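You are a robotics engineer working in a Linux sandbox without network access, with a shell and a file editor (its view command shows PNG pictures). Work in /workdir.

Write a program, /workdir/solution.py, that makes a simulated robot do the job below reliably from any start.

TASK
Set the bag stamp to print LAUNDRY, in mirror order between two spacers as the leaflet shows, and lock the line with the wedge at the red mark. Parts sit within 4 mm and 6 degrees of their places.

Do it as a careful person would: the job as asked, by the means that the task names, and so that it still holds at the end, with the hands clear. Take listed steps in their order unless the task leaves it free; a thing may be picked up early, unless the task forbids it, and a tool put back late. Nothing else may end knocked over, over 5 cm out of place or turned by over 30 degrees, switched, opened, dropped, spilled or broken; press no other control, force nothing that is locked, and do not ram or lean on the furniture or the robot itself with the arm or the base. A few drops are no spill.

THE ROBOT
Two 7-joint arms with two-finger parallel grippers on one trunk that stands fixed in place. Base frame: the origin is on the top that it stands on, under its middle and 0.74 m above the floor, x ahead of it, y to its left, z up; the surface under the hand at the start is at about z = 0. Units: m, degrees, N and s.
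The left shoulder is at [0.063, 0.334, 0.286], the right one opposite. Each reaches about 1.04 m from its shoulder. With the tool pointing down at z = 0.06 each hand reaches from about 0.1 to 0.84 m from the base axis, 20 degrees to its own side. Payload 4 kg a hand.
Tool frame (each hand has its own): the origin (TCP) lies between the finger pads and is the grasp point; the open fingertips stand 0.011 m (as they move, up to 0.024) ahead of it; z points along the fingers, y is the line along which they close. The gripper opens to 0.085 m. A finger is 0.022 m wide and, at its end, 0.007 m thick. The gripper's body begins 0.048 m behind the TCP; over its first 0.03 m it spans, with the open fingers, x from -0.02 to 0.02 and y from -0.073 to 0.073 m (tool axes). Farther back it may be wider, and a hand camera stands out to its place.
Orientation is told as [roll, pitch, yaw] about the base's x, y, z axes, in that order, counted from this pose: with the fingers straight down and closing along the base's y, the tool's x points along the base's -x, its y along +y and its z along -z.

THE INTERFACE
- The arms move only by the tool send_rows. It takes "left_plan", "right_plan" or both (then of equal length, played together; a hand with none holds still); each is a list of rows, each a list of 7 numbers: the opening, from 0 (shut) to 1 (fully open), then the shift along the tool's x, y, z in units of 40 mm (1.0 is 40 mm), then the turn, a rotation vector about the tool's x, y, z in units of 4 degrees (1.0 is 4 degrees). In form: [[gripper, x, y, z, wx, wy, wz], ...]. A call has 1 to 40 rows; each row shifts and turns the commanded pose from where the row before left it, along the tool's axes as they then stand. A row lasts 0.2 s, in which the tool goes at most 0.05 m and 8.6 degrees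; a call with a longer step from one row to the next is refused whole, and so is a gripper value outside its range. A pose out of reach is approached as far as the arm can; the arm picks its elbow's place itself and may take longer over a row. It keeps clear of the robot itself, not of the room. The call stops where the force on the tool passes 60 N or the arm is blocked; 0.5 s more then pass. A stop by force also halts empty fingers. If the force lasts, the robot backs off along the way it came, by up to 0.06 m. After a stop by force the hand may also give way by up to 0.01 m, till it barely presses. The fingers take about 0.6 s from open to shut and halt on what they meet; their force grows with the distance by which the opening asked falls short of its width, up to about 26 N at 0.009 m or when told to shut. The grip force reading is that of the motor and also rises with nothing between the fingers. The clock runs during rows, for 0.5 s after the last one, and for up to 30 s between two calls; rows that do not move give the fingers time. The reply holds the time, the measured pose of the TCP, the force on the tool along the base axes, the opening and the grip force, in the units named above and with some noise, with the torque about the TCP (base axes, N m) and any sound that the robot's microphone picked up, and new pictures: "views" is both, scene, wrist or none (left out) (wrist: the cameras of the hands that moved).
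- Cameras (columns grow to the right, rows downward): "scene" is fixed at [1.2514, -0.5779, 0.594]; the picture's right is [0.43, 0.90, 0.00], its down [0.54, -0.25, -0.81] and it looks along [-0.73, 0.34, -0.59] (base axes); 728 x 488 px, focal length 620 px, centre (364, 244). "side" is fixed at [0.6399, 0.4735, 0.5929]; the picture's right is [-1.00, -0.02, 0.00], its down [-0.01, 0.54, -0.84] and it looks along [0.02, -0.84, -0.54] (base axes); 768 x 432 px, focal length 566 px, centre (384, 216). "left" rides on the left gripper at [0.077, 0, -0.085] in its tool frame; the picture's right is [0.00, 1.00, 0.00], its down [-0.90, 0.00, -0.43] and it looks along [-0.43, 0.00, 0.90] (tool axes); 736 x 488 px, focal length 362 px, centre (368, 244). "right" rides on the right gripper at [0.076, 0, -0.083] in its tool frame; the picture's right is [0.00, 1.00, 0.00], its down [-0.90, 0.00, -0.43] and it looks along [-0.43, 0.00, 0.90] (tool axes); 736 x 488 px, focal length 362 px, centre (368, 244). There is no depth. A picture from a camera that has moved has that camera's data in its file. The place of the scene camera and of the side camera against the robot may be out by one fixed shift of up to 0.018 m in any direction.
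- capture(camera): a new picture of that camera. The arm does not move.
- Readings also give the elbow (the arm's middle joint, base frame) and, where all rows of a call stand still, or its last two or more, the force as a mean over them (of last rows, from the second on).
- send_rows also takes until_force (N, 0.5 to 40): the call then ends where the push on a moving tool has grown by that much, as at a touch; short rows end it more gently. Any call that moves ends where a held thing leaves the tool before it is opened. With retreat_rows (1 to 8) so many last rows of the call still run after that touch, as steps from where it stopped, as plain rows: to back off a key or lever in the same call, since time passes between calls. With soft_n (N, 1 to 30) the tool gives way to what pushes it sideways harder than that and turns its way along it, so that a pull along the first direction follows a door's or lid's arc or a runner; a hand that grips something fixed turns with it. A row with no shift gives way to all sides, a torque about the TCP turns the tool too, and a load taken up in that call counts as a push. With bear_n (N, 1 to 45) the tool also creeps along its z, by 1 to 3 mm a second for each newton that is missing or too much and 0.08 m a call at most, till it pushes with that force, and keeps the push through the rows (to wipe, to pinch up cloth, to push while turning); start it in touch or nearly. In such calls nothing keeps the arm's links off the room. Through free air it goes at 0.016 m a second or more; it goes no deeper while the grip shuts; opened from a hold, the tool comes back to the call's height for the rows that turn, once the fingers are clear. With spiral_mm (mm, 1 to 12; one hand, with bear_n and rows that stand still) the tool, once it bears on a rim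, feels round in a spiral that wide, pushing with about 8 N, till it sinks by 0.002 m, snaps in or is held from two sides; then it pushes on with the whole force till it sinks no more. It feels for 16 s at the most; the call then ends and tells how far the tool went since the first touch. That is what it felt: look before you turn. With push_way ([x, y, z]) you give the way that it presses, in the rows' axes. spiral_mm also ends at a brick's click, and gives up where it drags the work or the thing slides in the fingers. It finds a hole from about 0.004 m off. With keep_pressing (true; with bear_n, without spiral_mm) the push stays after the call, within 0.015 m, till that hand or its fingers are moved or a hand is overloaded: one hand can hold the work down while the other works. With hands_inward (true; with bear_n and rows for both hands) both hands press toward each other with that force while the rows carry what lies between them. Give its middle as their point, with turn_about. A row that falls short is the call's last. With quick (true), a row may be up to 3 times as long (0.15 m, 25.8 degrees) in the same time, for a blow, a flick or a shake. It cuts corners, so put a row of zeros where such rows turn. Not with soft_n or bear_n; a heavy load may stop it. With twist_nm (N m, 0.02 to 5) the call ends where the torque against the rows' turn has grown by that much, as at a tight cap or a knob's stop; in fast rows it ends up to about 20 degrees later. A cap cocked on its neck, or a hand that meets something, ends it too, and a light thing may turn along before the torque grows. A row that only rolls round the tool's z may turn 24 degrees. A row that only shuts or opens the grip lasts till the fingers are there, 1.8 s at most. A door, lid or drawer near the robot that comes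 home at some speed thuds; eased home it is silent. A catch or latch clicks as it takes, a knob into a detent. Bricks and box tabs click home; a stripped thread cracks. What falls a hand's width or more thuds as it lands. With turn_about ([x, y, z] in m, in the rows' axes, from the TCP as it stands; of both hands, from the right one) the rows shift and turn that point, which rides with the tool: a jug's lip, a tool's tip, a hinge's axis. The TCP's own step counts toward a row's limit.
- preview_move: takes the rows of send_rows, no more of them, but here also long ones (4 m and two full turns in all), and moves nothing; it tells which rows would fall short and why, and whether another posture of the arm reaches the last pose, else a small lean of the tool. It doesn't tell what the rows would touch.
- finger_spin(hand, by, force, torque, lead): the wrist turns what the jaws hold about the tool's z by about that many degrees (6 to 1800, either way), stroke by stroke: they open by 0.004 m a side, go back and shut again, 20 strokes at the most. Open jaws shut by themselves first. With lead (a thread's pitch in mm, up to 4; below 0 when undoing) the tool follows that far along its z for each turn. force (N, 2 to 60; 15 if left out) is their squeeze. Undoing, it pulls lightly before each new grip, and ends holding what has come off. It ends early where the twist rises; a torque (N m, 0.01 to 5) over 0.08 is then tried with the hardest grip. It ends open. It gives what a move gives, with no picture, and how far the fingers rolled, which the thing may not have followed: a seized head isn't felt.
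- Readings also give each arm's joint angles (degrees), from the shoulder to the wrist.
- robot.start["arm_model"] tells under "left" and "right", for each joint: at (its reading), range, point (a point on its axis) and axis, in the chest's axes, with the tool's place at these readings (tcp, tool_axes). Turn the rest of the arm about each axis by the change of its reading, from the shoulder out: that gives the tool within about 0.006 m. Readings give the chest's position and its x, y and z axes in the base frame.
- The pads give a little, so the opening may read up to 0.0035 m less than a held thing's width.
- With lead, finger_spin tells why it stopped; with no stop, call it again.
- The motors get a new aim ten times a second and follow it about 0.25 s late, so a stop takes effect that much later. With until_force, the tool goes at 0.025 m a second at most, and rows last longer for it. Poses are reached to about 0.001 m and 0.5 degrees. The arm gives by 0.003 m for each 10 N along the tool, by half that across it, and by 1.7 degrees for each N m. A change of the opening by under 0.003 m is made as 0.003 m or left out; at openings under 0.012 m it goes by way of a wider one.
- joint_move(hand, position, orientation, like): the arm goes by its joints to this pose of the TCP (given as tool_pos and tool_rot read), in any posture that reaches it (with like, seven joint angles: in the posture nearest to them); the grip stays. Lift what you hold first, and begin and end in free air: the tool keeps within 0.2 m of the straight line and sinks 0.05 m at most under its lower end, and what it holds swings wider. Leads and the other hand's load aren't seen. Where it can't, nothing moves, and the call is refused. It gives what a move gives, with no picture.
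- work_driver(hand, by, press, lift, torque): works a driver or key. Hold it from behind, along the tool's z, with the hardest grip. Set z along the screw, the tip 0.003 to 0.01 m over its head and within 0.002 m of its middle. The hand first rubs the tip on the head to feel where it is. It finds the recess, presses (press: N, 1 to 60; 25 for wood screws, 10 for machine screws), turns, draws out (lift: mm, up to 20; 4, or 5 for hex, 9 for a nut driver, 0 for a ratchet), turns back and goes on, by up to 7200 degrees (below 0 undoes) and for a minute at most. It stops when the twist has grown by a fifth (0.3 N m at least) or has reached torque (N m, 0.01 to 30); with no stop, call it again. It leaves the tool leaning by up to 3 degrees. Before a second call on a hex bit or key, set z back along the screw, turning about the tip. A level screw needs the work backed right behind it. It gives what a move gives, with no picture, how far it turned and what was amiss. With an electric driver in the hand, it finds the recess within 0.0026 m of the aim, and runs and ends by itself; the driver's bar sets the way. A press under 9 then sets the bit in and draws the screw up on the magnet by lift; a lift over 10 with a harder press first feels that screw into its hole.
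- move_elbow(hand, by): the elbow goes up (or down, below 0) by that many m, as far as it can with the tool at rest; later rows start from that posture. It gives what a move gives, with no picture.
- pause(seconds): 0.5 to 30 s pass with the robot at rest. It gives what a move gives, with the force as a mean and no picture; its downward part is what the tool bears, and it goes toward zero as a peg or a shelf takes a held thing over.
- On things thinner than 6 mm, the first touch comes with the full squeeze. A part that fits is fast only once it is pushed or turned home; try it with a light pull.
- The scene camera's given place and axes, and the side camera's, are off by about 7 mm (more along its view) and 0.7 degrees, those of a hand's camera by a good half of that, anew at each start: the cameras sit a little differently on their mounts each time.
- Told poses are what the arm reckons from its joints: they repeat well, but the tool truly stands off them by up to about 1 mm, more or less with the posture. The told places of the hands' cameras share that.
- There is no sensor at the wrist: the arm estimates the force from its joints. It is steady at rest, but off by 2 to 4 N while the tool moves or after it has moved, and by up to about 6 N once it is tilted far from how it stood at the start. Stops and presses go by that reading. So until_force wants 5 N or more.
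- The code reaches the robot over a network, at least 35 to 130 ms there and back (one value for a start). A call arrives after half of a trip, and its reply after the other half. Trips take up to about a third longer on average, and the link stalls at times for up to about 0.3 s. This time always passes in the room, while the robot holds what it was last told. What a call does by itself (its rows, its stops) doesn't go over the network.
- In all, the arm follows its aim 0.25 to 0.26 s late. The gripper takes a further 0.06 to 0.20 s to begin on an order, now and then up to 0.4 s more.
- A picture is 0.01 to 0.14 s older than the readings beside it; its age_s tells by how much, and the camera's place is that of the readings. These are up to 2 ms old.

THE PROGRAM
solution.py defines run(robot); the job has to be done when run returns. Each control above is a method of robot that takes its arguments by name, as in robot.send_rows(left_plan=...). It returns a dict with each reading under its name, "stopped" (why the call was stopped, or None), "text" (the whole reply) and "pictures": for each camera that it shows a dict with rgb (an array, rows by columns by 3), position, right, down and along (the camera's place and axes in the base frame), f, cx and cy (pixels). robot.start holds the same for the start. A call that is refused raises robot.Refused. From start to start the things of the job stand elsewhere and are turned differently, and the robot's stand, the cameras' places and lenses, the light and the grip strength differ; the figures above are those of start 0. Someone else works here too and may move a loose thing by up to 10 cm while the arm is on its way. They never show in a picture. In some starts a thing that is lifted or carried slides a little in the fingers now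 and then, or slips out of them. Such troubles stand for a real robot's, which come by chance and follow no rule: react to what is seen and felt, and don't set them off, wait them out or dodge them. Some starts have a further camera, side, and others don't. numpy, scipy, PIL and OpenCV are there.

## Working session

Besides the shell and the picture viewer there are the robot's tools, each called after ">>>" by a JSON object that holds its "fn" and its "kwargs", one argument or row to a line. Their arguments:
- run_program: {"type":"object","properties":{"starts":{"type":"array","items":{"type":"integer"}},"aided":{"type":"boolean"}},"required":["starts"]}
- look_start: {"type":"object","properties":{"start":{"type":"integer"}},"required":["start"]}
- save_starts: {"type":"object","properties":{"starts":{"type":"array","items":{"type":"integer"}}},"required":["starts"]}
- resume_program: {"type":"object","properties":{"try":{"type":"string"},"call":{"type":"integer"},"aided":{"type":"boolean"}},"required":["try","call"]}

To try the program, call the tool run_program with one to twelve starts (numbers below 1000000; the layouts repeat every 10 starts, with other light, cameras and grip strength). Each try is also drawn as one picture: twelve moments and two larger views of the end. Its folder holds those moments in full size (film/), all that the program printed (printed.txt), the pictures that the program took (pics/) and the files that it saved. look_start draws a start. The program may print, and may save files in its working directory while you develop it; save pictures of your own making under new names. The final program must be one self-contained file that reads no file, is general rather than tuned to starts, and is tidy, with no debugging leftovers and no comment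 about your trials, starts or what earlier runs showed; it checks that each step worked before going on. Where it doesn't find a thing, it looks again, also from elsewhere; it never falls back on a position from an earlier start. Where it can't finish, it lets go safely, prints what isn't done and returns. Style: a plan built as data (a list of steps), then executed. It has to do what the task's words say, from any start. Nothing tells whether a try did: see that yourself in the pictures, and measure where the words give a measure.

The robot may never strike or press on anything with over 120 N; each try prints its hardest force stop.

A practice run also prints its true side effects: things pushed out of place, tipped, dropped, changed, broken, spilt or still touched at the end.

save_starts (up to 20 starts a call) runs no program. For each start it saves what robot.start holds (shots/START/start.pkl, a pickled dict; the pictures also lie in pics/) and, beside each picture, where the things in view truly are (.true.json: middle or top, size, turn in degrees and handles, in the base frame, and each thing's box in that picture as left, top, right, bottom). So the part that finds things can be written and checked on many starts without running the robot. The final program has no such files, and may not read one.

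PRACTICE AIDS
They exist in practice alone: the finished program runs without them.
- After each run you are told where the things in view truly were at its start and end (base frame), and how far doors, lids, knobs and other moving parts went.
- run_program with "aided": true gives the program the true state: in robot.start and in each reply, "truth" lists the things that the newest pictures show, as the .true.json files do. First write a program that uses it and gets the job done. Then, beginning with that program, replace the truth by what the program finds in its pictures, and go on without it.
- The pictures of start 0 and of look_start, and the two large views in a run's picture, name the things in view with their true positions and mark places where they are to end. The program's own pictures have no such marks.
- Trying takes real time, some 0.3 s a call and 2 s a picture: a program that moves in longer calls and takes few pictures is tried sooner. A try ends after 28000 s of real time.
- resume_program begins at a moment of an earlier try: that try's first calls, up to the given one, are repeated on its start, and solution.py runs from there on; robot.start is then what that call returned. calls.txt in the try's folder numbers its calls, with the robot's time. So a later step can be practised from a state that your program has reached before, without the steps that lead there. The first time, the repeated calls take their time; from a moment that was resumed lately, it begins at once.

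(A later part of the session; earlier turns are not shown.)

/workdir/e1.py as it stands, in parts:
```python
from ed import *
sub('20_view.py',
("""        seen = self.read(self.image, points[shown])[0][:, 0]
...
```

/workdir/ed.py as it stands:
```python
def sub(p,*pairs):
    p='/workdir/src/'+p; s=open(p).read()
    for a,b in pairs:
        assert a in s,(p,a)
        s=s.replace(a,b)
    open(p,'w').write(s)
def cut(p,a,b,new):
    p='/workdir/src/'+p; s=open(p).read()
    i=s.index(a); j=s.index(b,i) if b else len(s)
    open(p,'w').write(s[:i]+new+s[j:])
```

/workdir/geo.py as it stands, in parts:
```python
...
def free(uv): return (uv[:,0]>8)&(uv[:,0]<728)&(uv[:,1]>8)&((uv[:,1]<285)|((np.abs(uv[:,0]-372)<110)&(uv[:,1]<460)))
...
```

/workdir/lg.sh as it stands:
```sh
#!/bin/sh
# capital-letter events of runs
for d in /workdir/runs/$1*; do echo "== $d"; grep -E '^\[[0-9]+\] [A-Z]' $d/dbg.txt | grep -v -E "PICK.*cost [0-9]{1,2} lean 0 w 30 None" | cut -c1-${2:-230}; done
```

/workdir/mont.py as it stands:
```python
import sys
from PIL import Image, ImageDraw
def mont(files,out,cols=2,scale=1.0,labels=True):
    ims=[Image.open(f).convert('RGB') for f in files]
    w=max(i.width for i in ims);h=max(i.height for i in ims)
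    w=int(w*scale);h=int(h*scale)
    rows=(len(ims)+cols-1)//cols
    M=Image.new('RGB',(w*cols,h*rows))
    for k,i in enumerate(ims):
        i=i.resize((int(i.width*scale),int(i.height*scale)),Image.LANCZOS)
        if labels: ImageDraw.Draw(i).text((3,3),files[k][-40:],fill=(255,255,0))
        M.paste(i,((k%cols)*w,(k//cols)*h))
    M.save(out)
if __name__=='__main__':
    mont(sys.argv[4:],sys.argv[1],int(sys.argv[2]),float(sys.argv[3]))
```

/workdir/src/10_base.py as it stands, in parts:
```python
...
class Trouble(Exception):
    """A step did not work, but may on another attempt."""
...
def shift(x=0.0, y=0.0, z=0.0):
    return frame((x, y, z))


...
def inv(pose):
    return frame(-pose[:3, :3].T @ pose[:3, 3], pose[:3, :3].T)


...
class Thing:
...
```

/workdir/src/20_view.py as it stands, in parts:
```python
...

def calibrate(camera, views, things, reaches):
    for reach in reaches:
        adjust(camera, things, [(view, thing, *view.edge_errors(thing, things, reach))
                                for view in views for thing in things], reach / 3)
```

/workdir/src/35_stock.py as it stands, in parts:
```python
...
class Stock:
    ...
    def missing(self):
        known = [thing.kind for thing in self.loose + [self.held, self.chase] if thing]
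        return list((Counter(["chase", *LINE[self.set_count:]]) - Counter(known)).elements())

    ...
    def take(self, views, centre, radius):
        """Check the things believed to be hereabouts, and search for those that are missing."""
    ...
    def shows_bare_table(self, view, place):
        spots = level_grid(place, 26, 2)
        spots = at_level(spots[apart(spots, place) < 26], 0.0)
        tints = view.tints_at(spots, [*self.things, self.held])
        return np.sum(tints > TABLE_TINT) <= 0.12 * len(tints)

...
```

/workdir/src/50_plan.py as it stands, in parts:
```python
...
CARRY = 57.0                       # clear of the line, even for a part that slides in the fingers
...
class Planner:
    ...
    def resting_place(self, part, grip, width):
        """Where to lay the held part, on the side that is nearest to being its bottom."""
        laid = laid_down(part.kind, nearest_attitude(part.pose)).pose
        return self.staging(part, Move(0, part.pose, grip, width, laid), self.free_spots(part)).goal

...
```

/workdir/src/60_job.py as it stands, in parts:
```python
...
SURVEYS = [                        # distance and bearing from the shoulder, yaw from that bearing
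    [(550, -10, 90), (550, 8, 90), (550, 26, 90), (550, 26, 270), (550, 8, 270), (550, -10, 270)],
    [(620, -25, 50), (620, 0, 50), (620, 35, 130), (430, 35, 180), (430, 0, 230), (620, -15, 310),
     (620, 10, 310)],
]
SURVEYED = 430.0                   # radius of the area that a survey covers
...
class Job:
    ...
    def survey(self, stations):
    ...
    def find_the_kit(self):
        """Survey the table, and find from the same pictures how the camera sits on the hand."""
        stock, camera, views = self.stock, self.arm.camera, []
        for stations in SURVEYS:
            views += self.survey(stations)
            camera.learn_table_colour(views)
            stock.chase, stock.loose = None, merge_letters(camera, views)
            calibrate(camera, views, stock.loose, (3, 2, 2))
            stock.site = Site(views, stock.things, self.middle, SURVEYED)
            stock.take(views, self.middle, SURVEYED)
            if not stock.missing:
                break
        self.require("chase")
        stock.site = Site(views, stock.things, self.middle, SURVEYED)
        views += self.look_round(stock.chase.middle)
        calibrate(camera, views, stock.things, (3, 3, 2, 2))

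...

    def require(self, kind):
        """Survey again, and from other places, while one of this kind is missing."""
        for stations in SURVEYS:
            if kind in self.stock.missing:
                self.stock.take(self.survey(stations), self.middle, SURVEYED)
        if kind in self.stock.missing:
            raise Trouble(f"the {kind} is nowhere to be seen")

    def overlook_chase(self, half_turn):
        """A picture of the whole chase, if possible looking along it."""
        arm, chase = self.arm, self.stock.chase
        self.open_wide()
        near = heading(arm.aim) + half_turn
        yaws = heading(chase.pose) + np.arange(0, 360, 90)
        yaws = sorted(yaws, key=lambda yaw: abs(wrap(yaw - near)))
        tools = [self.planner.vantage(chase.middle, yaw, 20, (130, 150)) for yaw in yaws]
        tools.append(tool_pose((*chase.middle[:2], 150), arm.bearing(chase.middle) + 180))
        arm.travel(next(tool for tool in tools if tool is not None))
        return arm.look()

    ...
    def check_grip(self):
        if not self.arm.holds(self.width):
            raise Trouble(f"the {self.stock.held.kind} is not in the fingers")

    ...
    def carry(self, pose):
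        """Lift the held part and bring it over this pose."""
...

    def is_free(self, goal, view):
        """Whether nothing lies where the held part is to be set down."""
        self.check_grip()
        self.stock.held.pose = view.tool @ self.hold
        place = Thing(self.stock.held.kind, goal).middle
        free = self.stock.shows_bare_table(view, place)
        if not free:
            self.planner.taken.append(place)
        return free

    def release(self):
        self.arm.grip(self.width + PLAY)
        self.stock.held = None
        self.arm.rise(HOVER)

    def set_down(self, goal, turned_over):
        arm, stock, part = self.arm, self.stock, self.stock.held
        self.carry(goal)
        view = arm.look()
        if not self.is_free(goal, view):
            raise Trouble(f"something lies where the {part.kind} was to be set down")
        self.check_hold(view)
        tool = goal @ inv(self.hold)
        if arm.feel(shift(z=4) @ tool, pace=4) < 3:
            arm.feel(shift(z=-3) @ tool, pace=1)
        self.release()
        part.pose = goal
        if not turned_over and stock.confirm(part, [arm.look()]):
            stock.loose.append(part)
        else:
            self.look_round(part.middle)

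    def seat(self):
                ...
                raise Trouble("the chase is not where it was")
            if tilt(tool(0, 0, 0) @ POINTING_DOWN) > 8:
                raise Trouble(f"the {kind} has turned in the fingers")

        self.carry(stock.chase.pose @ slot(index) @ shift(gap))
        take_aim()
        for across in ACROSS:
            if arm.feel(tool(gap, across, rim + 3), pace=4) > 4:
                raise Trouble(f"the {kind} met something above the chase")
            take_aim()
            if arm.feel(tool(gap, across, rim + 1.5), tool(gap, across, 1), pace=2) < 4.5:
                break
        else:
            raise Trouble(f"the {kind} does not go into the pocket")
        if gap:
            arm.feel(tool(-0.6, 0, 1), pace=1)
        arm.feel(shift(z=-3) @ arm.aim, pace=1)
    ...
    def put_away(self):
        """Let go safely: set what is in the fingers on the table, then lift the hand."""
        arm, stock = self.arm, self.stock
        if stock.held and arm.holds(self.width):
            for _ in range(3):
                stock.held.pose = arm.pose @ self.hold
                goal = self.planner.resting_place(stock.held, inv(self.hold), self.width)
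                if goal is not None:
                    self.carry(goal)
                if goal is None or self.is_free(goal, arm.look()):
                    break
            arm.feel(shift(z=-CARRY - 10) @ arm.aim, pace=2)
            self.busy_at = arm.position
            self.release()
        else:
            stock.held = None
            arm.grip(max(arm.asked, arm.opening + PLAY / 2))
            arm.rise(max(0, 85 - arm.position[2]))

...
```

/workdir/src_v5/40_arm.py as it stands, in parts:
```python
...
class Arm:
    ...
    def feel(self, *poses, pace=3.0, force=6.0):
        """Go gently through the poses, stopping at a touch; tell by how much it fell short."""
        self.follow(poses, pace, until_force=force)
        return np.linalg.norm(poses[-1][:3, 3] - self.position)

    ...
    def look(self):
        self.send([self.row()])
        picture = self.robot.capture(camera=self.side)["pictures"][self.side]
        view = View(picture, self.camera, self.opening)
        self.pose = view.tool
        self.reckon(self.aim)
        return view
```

>>> {"fn": "run_program", "kwargs": {
  "starts": [305,304],
  "aided": true
}}

```text
start 305: the program ran to its end; ended at 555 s after 384 calls; force stops 0; side effects: none; picture: runs/019_start305/film.png
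truly, at the start (base frame, m): stamp chase middle [0.467, -0.316, 0.011], turned 163.0 degrees; spacer block middle [0.363, -0.08, 0.011], turned 73.0 degrees; letter y block middle [0.46, -0.115, 0.014], turned -23.0 degrees; letter r block middle [0.898, -0.458, 0.014], turned 47.0 degrees; letter d block middle [0.445, -0.033, 0.014], turned -125.0 degrees; letter n block middle [0.688, -0.362, 0.014], turned 88.0 degrees; letter u block middle [0.502, -0.085, 0.014], turned 68.0 degrees; letter a block middle [0.608, -0.124, 0.014], turned 134.0 degrees; letter l block middle [0.754, -0.497, 0.014], turned 35.0 degrees; spacer block middle [0.796, -0.309, 0.011], turned -13.0 degrees; locking wedge middle [0.326, -0.245, 0.012], turned 55.0 degrees; leaflet middle [0.371, -0.55, 0.133], turned 143.0 degrees; letter p block middle [0.496, -0.149, 0.014], turned 135.0 degrees; letter t block middle [0.657, -0.31, 0.014], turned -45.0 degrees; letter v block middle [0.734, -0.281, 0.014], turned 135.0 degrees; leaflet middle [0.218, -0.743, 0.133], turned -45.0 degrees
truly, at the end (base frame, m): stamp chase middle [0.467, -0.316, 0.011], turned 163.0 degrees; spacer block middle [0.553, -0.342, 0.021], turned -17.0 degrees; letter y block middle [0.534, -0.337, 0.024], turned 163.0 degrees; letter r block middle [0.513, -0.33, 0.024], turned 163.0 degrees; letter d block middle [0.493, -0.324, 0.024], turned 163.0 degrees; letter n block middle [0.472, -0.317, 0.024], turned 163.0 degrees; letter u block middle [0.451, -0.311, 0.024], turned 163.0 degrees; letter a block middle [0.429, -0.304, 0.024], turned 163.0 degrees; letter l block middle [0.409, -0.297, 0.024], turned 163.0 degrees; spacer block middle [0.393, -0.293, 0.021], turned -17.0 degrees; locking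 wedge middle [0.38, -0.289, 0.022], turned -17.0 degrees; letter p block middle [0.492, -0.146, 0.014], turned 136.0 degrees; letter t block middle [0.657, -0.31, 0.014], turned -45.0 degrees; leaflet middle [0.371, -0.55, 0.133], turned 143.0 degrees; letter v block middle [0.734, -0.281, 0.014], turned 135.0 degrees; teal t-shirt middle [0.126, 0.14, 0.025], its own corners (two of the hem, then the upper outer ends) [[0.145, 0.192, 0.006], [0.127, 0.133, 0.005], [0.059, 0.161, 0.004], [0.238, 0.09, 0.005]], the middle of its top edge [0.119, 0.083, 0.005], 22% lying open
[381] The stamp is set to print LAUNDRY and locked.

start 304: the program ran to its end; ended at 416 s after 298 calls; force stops 0; side effects: none; picture: runs/019_start304/film.png
truly, at the start (base frame, m): stamp chase middle [0.487, -0.29, 0.011], turned -58.0 degrees; spacer block middle [0.621, -0.132, 0.011], turned -34.0 degrees; letter y block middle [0.679, -0.441, 0.014], turned -25.0 degrees; letter r block middle [0.773, -0.247, 0.014], turned -138.0 degrees; letter d block middle [0.519, -0.077, 0.014], turned 86.0 degrees; letter n block middle [0.643, -0.395, 0.014], turned 45.0 degrees; letter u block middle [0.376, -0.182, 0.014], turned 63.0 degrees; letter a block middle [0.697, -0.382, 0.014], turned 26.0 degrees; letter l block middle [0.767, -0.412, 0.014], turned 96.0 degrees; spacer block middle [0.349, -0.131, 0.011], turned -4.0 degrees; locking wedge middle [0.579, -0.413, 0.012], turned 7.0 degrees; leaflet middle [0.376, -0.5, 0.133], turned 139.0 degrees; letter p block middle [0.496, -0.149, 0.014], turned 135.0 degrees; letter t block middle [0.657, -0.31, 0.014], turned -45.0 degrees; teal t-shirt middle [0.126, 0.14, 0.025], its own corners (two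 of the hem, then the upper outer ends) [[0.145, 0.192, 0.006], [0.127, 0.133, 0.005], [0.059, 0.161, 0.004], [0.238, 0.09, 0.005]], the middle of its top edge [0.119, 0.083, 0.005], 22% lying open; leaflet middle [0.219, -0.743, 0.133], turned -45.0 degrees
truly, at the end (base frame, m): stamp chase middle [0.487, -0.29, 0.011], turned -58.0 degrees; spacer block middle [0.527, -0.356, 0.021], turned -58.0 degrees; letter y block middle [0.45, -0.23, 0.024], turned -58.0 degrees; letter r block middle [0.461, -0.25, 0.024], turned -58.0 degrees; letter d block middle [0.473, -0.267, 0.024], turned -58.0 degrees; letter n block middle [0.484, -0.286, 0.024], turned 122.0 degrees; letter u block middle [0.496, -0.305, 0.024], turned -58.0 degrees; letter a block middle [0.508, -0.324, 0.024], turned -58.0 degrees; letter l block middle [0.519, -0.343, 0.024], turned -58.0 degrees; spacer block middle [0.439, -0.214, 0.021], turned -58.0 degrees; locking wedge middle [0.534, -0.367, 0.022], turned -58.0 degrees; letter p block middle [0.496, -0.149, 0.014], turned 135.0 degrees; letter t block middle [0.657, -0.31, 0.014], turned -45.0 degrees; leaflet middle [0.376, -0.5, 0.133], turned 139.0 degrees; letter v block middle [0.734, -0.281, 0.014], turned 135.0 degrees; teal t-shirt middle [0.126, 0.14, 0.025], its own corners (two of the hem, then the upper outer ends) [[0.145, 0.192, 0.006], [0.127, 0.133, 0.005], [0.059, 0.161, 0.004], [0.238, 0.09, 0.005]], the middle of its top edge [0.119, 0.083, 0.005], 22% lying open
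[295] The stamp is set to print LAUNDRY and locked.
```

```bash
cd /workdir && ./lg.sh 019 260; sed -n '/PICK R/,/PICK D/p' runs/019_start305/dbg.txt | cut -c1-250
```

```text
== /workdir/runs/019_start304
[22] TAKE 6 missing [] new [('spacer', [621.0, -132.0, 11.0], 0, 0.87, 'TRUE-est [0.5, -0.3, 0.0] tilt 0/0'), ('spacer', [348.0, -131.0, 11.0], 0, 0.84, 'TRUE-est [0.6, -0.5, 0.0] tilt 0/0'), ('wedge', [579.0, -413.0, 12.0], 0, 0.89, 'TRUE-est [0.3, -0.1, -0.0
[34] TAKE 4 missing [] new [] cpu 0
[76] PICK R [774.0, -246.0, 12.0] tilt 0 cost 53 lean 10 w 30 ([640.0, -220.0, 0.0], 0) [60.0, 7.0, 59.0, -138.0]
[201] PICK L [767.0, -411.0, 12.0] tilt 0 cost 52 lean 10 w 18 ([655.0, -400.0, 0.0], 0) [77.0, 3.0, 53.0, 15.0]
[260] SEATED 8 of 9 spacer [0.5, -0.3, -0.0, -0.0] 1.00 1.00
[287] FEEL [-0.1, 0.0, -15.0, 0.0, 0.1, -0.2] [-0.5, 0.7, 0.8]
[295] PRINT The stamp is set to print LAUNDRY and locked.
== /workdir/runs/019_start305
[22] TAKE 6 missing [] new [('spacer', [796.0, -310.0, 11.0], 0, 0.89, 'TRUE-est [-0.4, 1.5, 0.0] tilt 0/0'), ('spacer', [362.0, -81.0, 11.0], 0, 0.87, 'TRUE-est [0.5, 0.6, 0.0] tilt 0/0'), ('wedge', [326.0, -246.0, 12.0], 0, 0.97, 'TRUE-est [0.4, 0.6, -0.0] t
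[34] TAKE 4 missing [] new [] cpu 0
[68] UNFIRM 0.75 TRUE-est [-0.1, -0.2, 1.9] tilt 0/0
[68] HOLD Y [0.3, 0.2, -2.7, 0.0, 0.1, -0.1] 0.75 1.0 TRUE-est [-0.1, -0.2, 1.9] tilt 0/0 -> TRUE-est [0.2, -0.4, -0.7] tilt 0/0
[79] PICK R [898.0, -460.0, 12.0] tilt 0 cost 67 lean 40 w 20 ([640.0, -222.0, 0.0], 0) [49.0, -43.0, 41.0, 108.0]
[90] UNFIRM 0.56 TRUE-est [0.2, 0.7, -0.2] tilt 0/0
[90] HOLD R [0.1, 2.2, -4.0, 20.9, -0.4, -0.3] 0.56 0.88 TRUE-est [0.2, 0.7, -0.2] tilt 0/0 -> TRUE-est [-1.0, 0.8, -5.6] tilt 0/21
[91] FEEL [-14.0, -0.5, -5.6, 0.1, 5.6, 0.2] [0.1, 2.3, 0.4]
[95] CONFIRM R False [0.0, 0.0, 0.0, 0.0, 0.0, 0.0] -0.0 TRUE-est [21.0, -35.6, -3.5] tilt 90/0
[108] TAKE 4 missing [] new [('R', [660.0, -258.0, 10.0], 90, 0.87, 'TRUE-est [0.4, 0.4, -0.0] tilt 90/90')] cpu 9
[108] PICK R [660.0, -258.0, 10.0] tilt 90 cost 231 lean 0 w 25 ([639.0, -210.0, 10.0], 90) [129.0, -0.0, 54.0, 33.0]
[136] TAKE 4 missing [] new [('R', [639.0, -223.0, 10.0], 90, 0.81, 'TRUE-est [-0.4, 0.8, -0.0] tilt 90/90')] cpu 7
[136] PICK R [639.0, -223.0, 10.0] tilt 90 cost 76 lean 50 w 30 ([640.0, -222.0, 0.0], 0) [108.0, 48.0, 76.0, 134.0]
[148] UNFIRM 0.5 TRUE-est [0.7, 0.2, -0.3] tilt 0/0
[148] HOLD R [0.2, -0.2, -1.1, 0.1, -7.2, 0.0] 0.5 0.88 TRUE-est [0.7, 0.2, -0.3] tilt 0/0 -> TRUE-est [1.1, -0.0, -2.2] tilt 0/7
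[165] TAKE 4 missing [] new [('R', [639.0, -223.0, 13.0], 0, 0.98, 'TRUE-est [0.7, 0.6, 0.5] tilt 0/0')] cpu 1
[270] PICK L [753.0, -499.0, 13.0] tilt 0 cost 52 lean 10 w 18 ([588.0, -447.0, 0.0], 0) [61.0, -8.0, 60.0, 132.0]
[311] PICK spacer [796.0, -311.0, 11.0] tilt 0 cost 56 lean 10 w 30 ([630.0, -402.0, 0.0], 0) [55.0, -3.0, 58.0, -17.0]
[348] SEATED 8 of 9 spacer [-0.2, -0.2, 0.3, -0.1] 1.00 1.00
[374] FEEL [0.6, 0.0, -14.7, -0.0, 0.1, 0.1] [-2.3, -2.7, 2.3]
[381] PRINT The stamp is set to print LAUNDRY and locked.
[79] PICK R [898.0, -460.0, 12.0] tilt 0 cost 67 lean 40 w 20 ([640.0, -222.0, 0.0], 0) [49.0, -43.0, 41.0, 108.0]
[83] confirm R True [1.6, 0.4, -0.0, -0.0, 0.0, 0.3] 0.89 TRUE-est [-0.8, 0.6, 0.5] tilt 0/0
[85] feel [-0.1, -0.1, 0.0, 0.1, -0.2, 0.0] [-1.2, 0.1, -1.4]
[86] joints [2.0, 74.0, 4.0, 42.0, 38.0, 40.0, 110.0] w 20.0
[90] UNFIRM 0.56 TRUE-est [0.2, 0.7, -0.2] tilt 0/0
[90] HOLD R [0.1, 2.2, -4.0, 20.9, -0.4, -0.3] 0.56 0.88 TRUE-est [0.2, 0.7, -0.2] tilt 0/0 -> TRUE-est [-1.0, 0.8, -5.6] tilt 0/21
[91] stop stopped in row 12 (right hand): the force on the tool changed by as mu
[91] FEEL [-14.0, -0.5, -5.6, 0.1, 5.6, 0.2] [0.1, 2.3, 0.4]
[95] CONFIRM R False [0.0, 0.0, 0.0, 0.0, 0.0, 0.0] -0.0 TRUE-est [21.0, -35.6, -3.5] tilt 90/0
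[106] elbow 0.037 0.5548 -> 0.5889 j3 49.3 -> 22.2 tool [0.5, -0.4, 0.2] dt 1.8
[108] TAKE 4 missing [] new [('R', [660.0, -258.0, 10.0], 90, 0.87, 'TRUE-est [0.4, 0.4, -0.0] tilt 90/90')] cpu 9
[108] PICK R [660.0, -258.0, 10.0] tilt 90 cost 231 lean 0 w 25 ([639.0, -210.0, 10.0], 90) [129.0, -0.0, 54.0, 33.0]
[112] confirm R True [-0.0, -0.2, 0.0, -0.2, -0.0, -0.0] 0.7 TRUE-est [0.2, 0.3, -0.0] tilt 90/90
[114] feel [-0.5, -0.3, 0.6, 0.0, 0.3, -0.2] [-2.4, 0.1, 0.0]
[115] joints [-2.0, 58.0, -18.0, 70.0, 18.0, 55.0, 21.0] w 26.8
[119] hold R [-0.0, 0.0, -0.6, 0.1, -0.0, 0.0] 1.0 1.0 TRUE-est [0.5, -0.7, -0.3] tilt 90/90 -> TRUE-est [0.5, -0.1, -0.3] tilt 90/90
[120] feel [-0.4, 1.2, 0.8, 0.1, 0.1, 0.0] [-3.5, 0.5, 0.4]
[121] stop stopped in row 7 (right hand): the force on the tool changed by as muc
[121] feel [0.7, 0.6, -3.1, -0.0, 0.1, 0.0] [-3.1, -1.1, 0.3]
[136] TAKE 4 missing [] new [('R', [639.0, -223.0, 10.0], 90, 0.81, 'TRUE-est [-0.4, 0.8, -0.0] tilt 90/90')] cpu 7
[136] PICK R [639.0, -223.0, 10.0] tilt 90 cost 76 lean 50 w 30 ([640.0, -222.0, 0.0], 0) [108.0, 48.0, 76.0, 134.0]
[138] elbow 0.062 0.398 -> 0.4539 j3 -51.2 -> -21.2 tool [-0.2, 0.0, -0.2] dt 2.0
[140] confirm R True [-0.0, 0.1, -0.1, 0.1, -0.0, 0.0] 0.58 TRUE-est [-0.3, 0.7, -0.0] tilt 90/90
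[142] feel [0.1, 0.4, 0.2, -0.0, 0.1, -0.1] [-2.5, 0.3, 2.6]
[143] joints [-23.0, 71.0, -21.0, 63.0, -29.0, 69.0, 125.0] w 29.9
[148] UNFIRM 0.5 TRUE-est [0.7, 0.2, -0.3] tilt 0/0
[148] HOLD R [0.2, -0.2, -1.1, 0.1, -7.2, 0.0] 0.5 0.88 TRUE-est [0.7, 0.2, -0.3] tilt 0/0 -> TRUE-est [1.1, -0.0, -2.2] tilt 0/7
[149] feel [0.5, 0.7, -0.5, 0.2, 0.2, -0.0] [-0.2, 0.3, 0.2]
[150] feel [-2.2, 0.3, -2.2, 0.1, 0.1, 0.1] [-3.2, 0.1, 4.8]
[163] elbow 0.048 0.5381 -> 0.5781 j3 55.3 -> 29.9 tool [0.1, 0.0, 0.1] dt 1.7
[165] TAKE 4 missing [] new [('R', [639.0, -223.0, 13.0], 0, 0.98, 'TRUE-est [0.7, 0.6, 0.5] tilt 0/0')] cpu 1
[165] PICK R [639.0, -223.0, 13.0] tilt 0 cost 1 lean 0 w 30 None [144.0, 0.0, 53.0, -72.0]
[168] confirm R True [0.1, -0.2, -0.0, -0.0, -0.0, -0.1] 0.97 TRUE-est [0.5, 0.4, 0.5] tilt 0/0
[170] feel [0.4, -0.2, 0.3, 0.2, -0.3, 0.0] [-2.5, 0.6, -1.2]
[171] joints [18.0, 54.0, 15.0, 74.0, -15.0, 54.0, -62.0] w 29.9
[175] hold R [-0.3, 0.3, 0.0, -0.0, -0.0, 0.1] 0.89 0.89 TRUE-est [0.8, 0.2, -0.3] tilt 0/0 -> TRUE-est [0.5, -0.1, -0.3] tilt 0/0
[175] confirm chase True [0.1, -0.3, -0.0, 0.0, 0.0, -0.0] 0.92 
[176] feel [0.2, 0.2, 0.3, 0.1, -0.0, -0.3] [-2.3, -0.9, 0.6]
[178] hold R [-0.0, 0.0, 0.0, -0.0, -0.0, 0.1] 0.84 0.84 TRUE-est [0.9, -0.9, -0.5] tilt 0/0 -> TRUE-est [0.9, -0.9, -0.5] tilt 0/0
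[178] confirm chase True [0.6, 0.3, -0.0, 0.0, -0.0, 0.1] 1.0 
[179] feel [0.6, 0.2, 0.0, 0.1, 0.1, 0.1] [-2.2, -1.3, 0.7]
[180] feel [-0.4, -0.0, -0.1, 0.1, -0.0, 0.0] [-4.6, 0.5, 0.6]
[181] feel [-0.2, -0.1, -1.9, -0.0, -0.1, 0.0] [-7.1, 0.4, 4.4]
[186] confirm chase True [-0.1, -0.3, 0.0, 0.0, 0.0, -0.1] 0.9 
[186] seated 3 of 3 R [0.3, -0.3, 0.3, -0.1] 1.00 0.99
[186] PICK D [445.0, -34.0, 12.0] tilt 0 cost 2 lean 0 w 30 None [247.0, -0.0, 39.0, 18.0]
```

```bash
cd /workdir && P=runs/018_start304/pics; ls $P/*_right.png | xargs -n1 basename | cut -c1-3 | tr '\n' ' '; grep -h -E "HOLD" runs/01[0-7]*/dbg.txt | grep -v -E "tilt 0/0 .* tilt 0/0" | cut -c1-200 | head -40
```

```text
000 007 010 014 019 022 026 030 033 037 040 044 052 060 063 067 070 074 083 092 095 099 103 107 111 119 123 132 135 143 146 155 159 166 173 178 185 189 197 200 209 213 221 224 232 235 244 247 256 259 267 271 278 281 285 294 297 305 311 314 325 328 331 334 337 342 349 352 361 364 372 375 384 388 391 399 402 409 416 421 [281] HOLD spacer [-0.4, 0.3, 0.6, -0.0, -3.0, 0.0] 0.46 0.93 TRUE-est [-0.2, -0.1, 0.2] tilt 180/180 -> TRUE-est [-0.0, -0.3, -0.9] tilt 180/177
[320] HOLD wedge [1.2, 0.2, -1.4, 0.0, -1.3, -0.1] 0.78 1.0 TRUE-est [-0.5, 0.5, -0.0] tilt 1/0 -> TRUE-est [0.4, 0.4, -1.5] tilt 1/2
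[48] HOLD spacer [1.5, -0.1, -2.6, 0.0, 0.9, 0.0] 0.49 0.96 TRUE-est [-0.5, 0.3, 1.4] tilt 1/0 -> TRUE-est [1.1, 0.4, -1.2] tilt 1/1
[45] HOLD spacer [-0.2, -0.3, 1.7, -0.0, 2.1, -0.0] 0.71 0.96 TRUE-est [-1.1, 0.0, -0.7] tilt 0/0 -> TRUE-est [-1.3, -0.3, 1.0] tilt 0/2
[286] HOLD spacer [-1.1, -0.4, -0.7, -0.0, 1.1, 0.1] 0.77 0.93 TRUE-est [-0.2, -0.1, -0.3] tilt 0/0 -> TRUE-est [0.7, -0.5, -1.0] tilt 0/1
[67] HOLD Y [-0.0, 0.2, -3.5, 0.0, -1.7, 0.2] 0.78 0.95 TRUE-est [-0.8, 0.2, 3.1] tilt 2/0 -> TRUE-est [0.3, 0.4, -0.2] tilt 2/2
[45] HOLD spacer [-0.5, -0.4, 0.2, 0.0, 2.2, 0.1] 0.73 1.0 TRUE-est [0.2, -0.8, -0.6] tilt 0/0 -> TRUE-est [0.3, -1.2, -0.4] tilt 0/2
[95] HOLD Y [-0.3, 2.9, 2.7, 8.0, 0.1, 0.0] 0.36 0.7 TRUE-est [-2.3, -0.6, 0.8] tilt 90/90 -> TRUE-est [-3.7, -0.4, -1.5] tilt 90/82
[45] HOLD spacer [-0.7, 0.9, -4.0, 0.0, -0.5, -0.2] 0.69 0.98 TRUE-est [-0.7, -0.8, 3.6] tilt 2/0 -> TRUE-est [0.1, 0.1, -0.4] tilt 2/1
[115] HOLD R [-0.2, -0.9, -2.7, 8.7, 0.2, 0.1] 0.51 0.97 TRUE-est [-0.5, -0.5, 0.6] tilt 0/0 -> TRUE-est [-0.1, -0.3, -3.4] tilt 0/9
[152] HOLD R [-0.0, -0.0, -0.0, -0.0, 0.0, -0.1] 0.77 0.77 TRUE-est [0.6, -0.7, -0.0] tilt 1/0 -> TRUE-est [0.6, -0.7, -0.0] tilt 1/0
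[150] HOLD D [-0.2, 0.8, 0.5, -0.0, -0.0, 0.0] 0.75 0.75 TRUE-est [-1.9, -0.5, 0.9] tilt 2/0 -> TRUE-est [-1.0, -0.7, 0.9] tilt 2/0
[364] HOLD N [-0.9, -0.3, -3.5, -0.0, -0.9, -0.1] 0.68 0.86 TRUE-est [-0.1, -1.0, 3.3] tilt 1/0 -> TRUE-est [1.1, -1.3, -0.3] tilt 1/1
[482] HOLD L [0.3, 0.6, -1.6, -4.6, -0.1, 0.0] 0.62 0.89 TRUE-est [1.3, 1.2, -0.5] tilt 90/90 -> TRUE-est [-0.1, 0.9, 1.4] tilt 90/86
[534] HOLD L [0.3, 0.7, -0.5, -3.3, -0.0, -0.1] 0.75 0.89 TRUE-est [0.8, 1.0, -0.1] tilt 90/90 -> TRUE-est [0.5, 0.7, 1.5] tilt 90/87
[562] HOLD L [0.3, 0.5, -0.7, -4.7, -0.0, 0.0] 0.75 0.89 TRUE-est [0.5, 1.4, -0.7] tilt 90/90 -> TRUE-est [0.1, 1.1, 1.0] tilt 90/85
[641] HOLD L [0.2, 0.5, -0.7, -5.2, -0.0, -0.0] 0.5 0.88 TRUE-est [0.2, 1.6, -0.1] tilt 90/90 -> TRUE-est [-0.3, 1.4, 1.7] tilt 90/85
[669] HOLD L [0.3, 0.6, -1.1, -5.0, -0.0, -0.1] 0.62 0.89 TRUE-est [0.8, 0.9, -1.1] tilt 90/90 -> TRUE-est [0.0, 0.7, 0.9] tilt 90/85
[721] HOLD L [0.3, 0.5, -0.8, -4.6, -0.1, -0.0] 0.62 0.89 TRUE-est [0.9, 1.7, -0.6] tilt 90/90 -> TRUE-est [0.3, 1.4, 1.1] tilt 90/85
[749] HOLD L [0.3, 1.1, -0.7, -0.8, -0.0, -0.0] 0.75 0.88 TRUE-est [1.1, 1.1, 0.1] tilt 90/90 -> TRUE-est [0.6, 0.8, 1.5] tilt 90/89
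[905] HOLD L [0.3, 2.7, -1.0, -1.2, -0.1, 0.0] 0.75 0.94 TRUE-est [0.2, 1.8, -0.6] tilt 90/90 -> TRUE-est [-0.3, 1.6, 2.5] tilt 90/88
[1038] HOLD L [0.3, 0.4, -0.0, -5.9, -0.1, -0.0] 0.62 0.89 TRUE-est [0.2, 2.0, -1.2] tilt 90/90 -> TRUE-est [0.4, 1.7, 0.6] tilt 90/84
[1066] HOLD L [0.3, 1.4, -1.1, -3.6, -0.0, -0.0] 0.62 0.89 TRUE-est [0.9, 1.0, -1.0] tilt 90/90 -> TRUE-est [0.2, 0.7, 1.4] tilt 90/86
[1094] HOLD L [0.3, 0.1, -1.1, -5.3, -0.1, 0.0] 0.62 0.89 TRUE-est [0.6, 1.4, -0.2] tilt 90/90 -> TRUE-est [-0.3, 1.2, 1.3] tilt 90/84
[1122] HOLD L [0.3, 0.9, -1.0, -3.3, -0.0, -0.0] 0.75 0.89 TRUE-est [0.7, 1.8, -0.3] tilt 90/90 -> TRUE-est [-0.1, 1.5, 1.5] tilt 90/87
[1150] HOLD L [0.3, 0.7, -0.1, -0.8, -0.1, 0.0] 0.75 0.88 TRUE-est [0.4, 1.1, -0.6] tilt 90/90 -> TRUE-est [0.4, 0.9, 0.3] tilt 90/89
[1178] HOLD L [0.3, 1.0, -0.9, -2.8, -0.0, -0.0] 0.75 0.89 TRUE-est [0.5, 0.9, 0.1] tilt 90/90 -> TRUE-est [-0.1, 0.6, 1.9] tilt 90/87
[1230] HOLD L [0.3, 1.1, -0.9, -4.5, -0.0, -0.0] 0.5 0.88 TRUE-est [0.6, 1.5, -0.0] tilt 90/90 -> TRUE-est [0.1, 1.2, 2.2] tilt 90/85
[1258] HOLD L [0.2, 0.5, -0.9, -4.3, 0.0, -0.1] 0.62 0.89 TRUE-est [1.2, 1.1, -0.5] tilt 90/90 -> TRUE-est [0.6, 0.8, 1.2] tilt 90/86
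[1287] HOLD L [0.3, 1.0, -1.1, -3.8, -0.0, -0.0] 0.62 0.89 TRUE-est [0.6, 0.5, -0.6] tilt 90/90 -> TRUE-est [-0.1, 0.3, 1.4] tilt 90/86
[1366] HOLD L [0.3, 0.3, -0.6, -4.5, -0.1, -0.0] 0.62 0.89 TRUE-est [0.1, 1.3, -0.2] tilt 90/90 -> TRUE-est [-0.3, 1.0, 1.3] tilt 90/86
[1418] HOLD L [0.3, 1.2, -0.8, -3.7, -0.0, -0.0] 0.62 0.89 TRUE-est [0.7, 0.8, -0.2] tilt 90/90 -> TRUE-est [0.2, 0.4, 2.0] tilt 90/86
[1470] HOLD L [0.3, 1.4, -1.6, -6.4, -0.1, 0.0] 0.5 0.94 TRUE-est [1.2, 1.4, -0.6] tilt 90/90 -> TRUE-est [-0.0, 1.1, 2.6] tilt 90/84
[1576] HOLD L [0.3, 0.8, -0.7, -5.5, -0.0, -0.0] 0.5 0.88 TRUE-est [0.3, 1.1, -0.6] tilt 90/90 -> TRUE-est [-0.1, 0.9, 1.6] tilt 90/84
[265] HOLD N [0.2, -0.9, -1.7, -4.6, -0.0, -0.0] 0.38 0.56 TRUE-est [0.4, 0.0, 0.1] tilt 90/90 -> TRUE-est [-0.5, -0.1, 1.5] tilt 90/86
[122] HOLD spacer [0.6, -0.4, 0.1, 0.1, -1.9, 0.0] 0.75 1.0 TRUE-est [-0.1, -0.3, -0.7] tilt 0/0 -> TRUE-est [0.1, 0.1, -0.6] tilt 0/2
[260] HOLD spacer [2.5, 0.5, -1.1, 0.1, -4.8, -0.8] 0.44 0.88 TRUE-est [-3.2, 1.8, 2.4] tilt 5/0 -> TRUE-est [-1.6, 1.3, 1.3] tilt 5/5
[511] HOLD spacer [-0.8, -0.2, -4.8, 0.0, 3.9, 0.2] 0.16 0.87 TRUE-est [-0.5, -1.3, 5.7] tilt 2/0 -> TRUE-est [-0.5, -1.5, 0.8] tilt 2/4
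[44] HOLD spacer [-1.5, 0.2, -0.4, -0.1, 1.8, -0.9] 0.78 0.93 TRUE-est [-1.1, 0.1, -0.5] tilt 1/0 -> TRUE-est [-0.0, 0.3, -0.9] tilt 1/2
[478] HOLD wedge [-2.3, -1.0, -0.3, -0.1, -0.1, -2.3] 0.71 1.0 TRUE-est [-2.2, -1.3, 1.3] tilt 89/90 -> TRUE-est [-0.3, -1.0, -0.5] tilt 89/90
```

```bash
cd /workdir && P=runs/018_start304/pics; F=$(ls $P/*_right.png | sed -n '12,23p'); python mont.py v/m304.png 4 0.5 $F
```

```text
(no output)
```

View /workdir/v/m304.png

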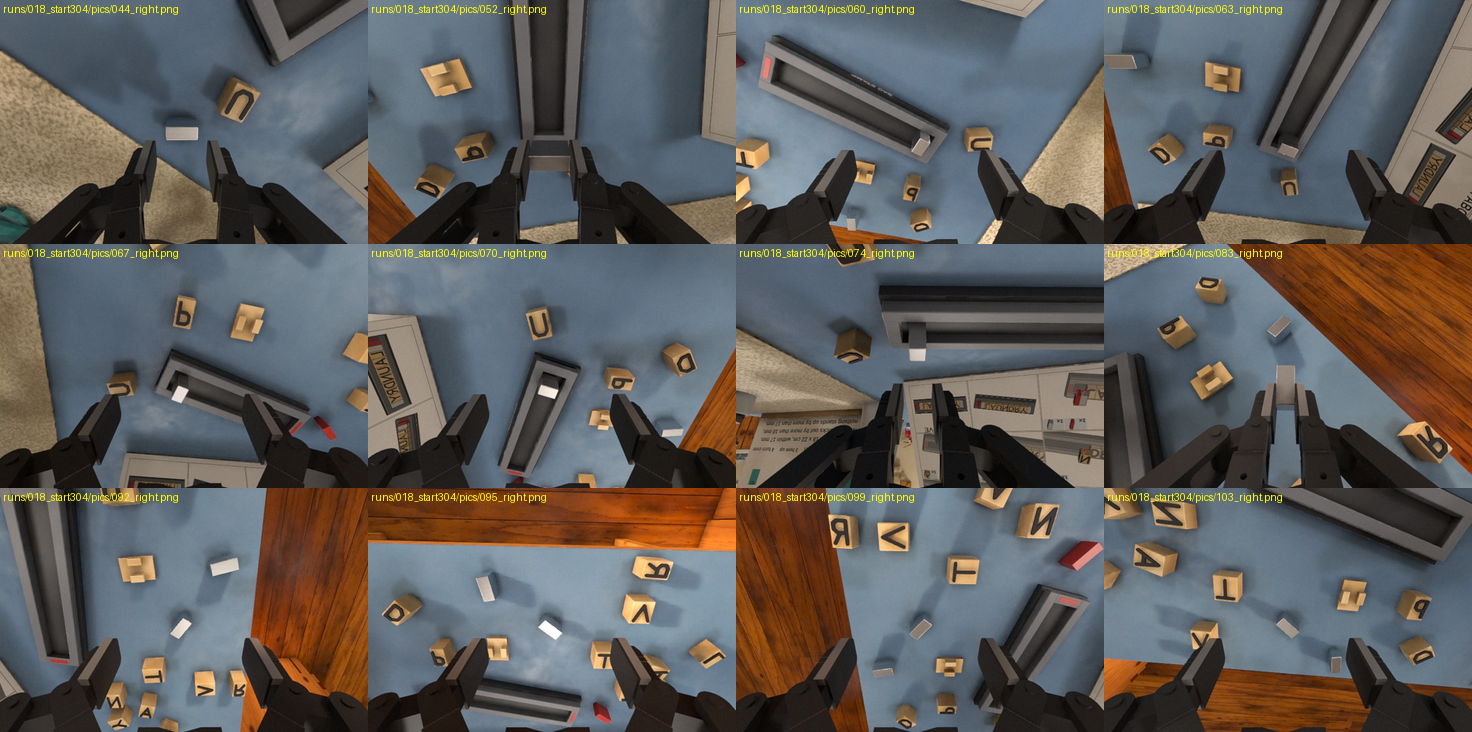

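```bash
cd /workdir && cat > /tmp/e.py <<'EOF'
import sys; sys.path.insert(0,'/workdir')
from ed import *
cut('60_job.py','    def is_free(self, goal, view):','    def release(self):','''    def lower(self, goal):
        """Bring the held part down on the table at the goal; tell whether that place was free."""
        arm, part = self.arm, self.stock.held
        self.carry(goal)
        view = arm.look()
        self.check_grip()
        part.pose = view.tool @ self.hold
        place, tool = Thing(part.kind, goal).middle, goal @ inv(self.hold)
        if self.stock.shows_bare_table(view, place) and arm.feel(shift(z=4) @ tool, pace=4) < 6:
            arm.feel(shift(z=-3) @ tool, pace=1)
            return True
        self.planner.taken.append(place)
        return False

''')
cut('60_job.py','    def set_down(self, goal, turned_over):','        self.release()\n        part.pose = goal','''    def set_down(self, goal, turned_over):
        arm, stock, part = self.arm, self.stock, self.stock.held
        if not self.lower(goal):
            raise Trouble(f"something is in the way where the {part.kind} was to be set down")
''')
sub('60_job.py',
("""            for _ in range(3):
                stock.held.pose = arm.pose @ self.hold
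                goal = self.planner.resting_place(stock.held, inv(self.hold), self.width)
                if goal is not None:
                    self.carry(goal)
                if goal is None or self.is_free(goal, arm.look()):
                    break
            arm.feel(shift(z=-CARRY - 10) @ arm.aim, pace=2)
            self.busy_at = arm.position
""","""            for _ in range(3):
                stock.held.pose = arm.pose @ self.hold
                goal = self.planner.resting_place(stock.held, inv(self.hold), self.width)
                if goal is not None and self.lower(goal):
                    break
            else:
                arm.feel(shift(z=-CARRY - 10) @ arm.aim, pace=2)
            self.busy_at = arm.position
"""),
('f"the {kind} met something above the chase"','f"the {kind} was stopped or lost above the chase"'))
EOF
python /tmp/e.py && sed -n '/def carry/,/def seat/p' src/60_job.py
```

```text
    def carry(self, pose):
        """Lift the held part and bring it over this pose."""
        arm, foot = self.arm, Thing(self.stock.held.kind, pose).corners[:, 2].min()
        try:
            arm.travel(shift(z=CARRY) @ arm.aim, pace=12)
            self.check_grip()
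            arm.travel(shift(z=CARRY - foot) @ pose @ inv(self.hold), pace=20)
        finally:
            self.busy_at = arm.position

    def lower(self, goal):
        """Bring the held part down on the table at the goal; tell whether that place was free."""
        arm, part = self.arm, self.stock.held
        self.carry(goal)
        view = arm.look()
        self.check_grip()
        part.pose = view.tool @ self.hold
        place, tool = Thing(part.kind, goal).middle, goal @ inv(self.hold)
        if self.stock.shows_bare_table(view, place) and arm.feel(shift(z=4) @ tool, pace=4) < 6:
            arm.feel(shift(z=-3) @ tool, pace=1)
            return True
        self.planner.taken.append(place)
        return False

    def release(self):
        self.arm.grip(self.width + PLAY)
        self.stock.held = None
        self.arm.rise(HOVER)

    def set_down(self, goal, turned_over):
        arm, stock, part = self.arm, self.stock, self.stock.held
        if not self.lower(goal):
            raise Trouble(f"something is in the way where the {part.kind} was to be set down")
        self.release()
        part.pose = goal
        if not turned_over and stock.confirm(part, [arm.look()]):
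            stock.loose.append(part)
        else:
            self.look_round(part.middle)

    def seat(self):
```

```bash
cd /workdir && cat > /tmp/e.py <<'EOF'
import sys; sys.path.insert(0,'/workdir')
from ed import *
cut('60_job.py','    def require(self, kind):','    def overlook_chase','''    def require(self, *kinds):
        """Survey again, and from other places, while something of these kinds is missing."""
        surveys = list(SURVEYS)
        while lacking := [kind for kind in kinds if kind in self.stock.missing]:
            if not surveys:
                raise Trouble(f"the {lacking[0]} is nowhere to be seen")
            self.stock.take(self.survey(surveys.pop(0)), self.middle, SURVEYED)

''')
sub('60_job.py',
("""        self.require("chase")
        self.require(kind)
""","""        self.require("chase", kind)
"""))
sub('20_view.py',
("""def calibrate(camera, views, things, reaches):
    for reach in reaches:
""","""def calibrate(camera, views, things, reaches):
    """The same, from the edges of the things in all the pictures."""
    for reach in reaches if things else ():
"""))
EOF
python /tmp/e.py && ./mk.sh hooks.py xp_fault.py
```

```text
  File "/tmp/e.py", line 20
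    ""","""def calibrate(camera, views, things, reaches):
        ^^^^^^^^^^^^^^^^^^^^^^^^^^^^^^^^^^^^^^^^^^^^^^^^^
SyntaxError: invalid syntax. Perhaps you forgot a comma?
```

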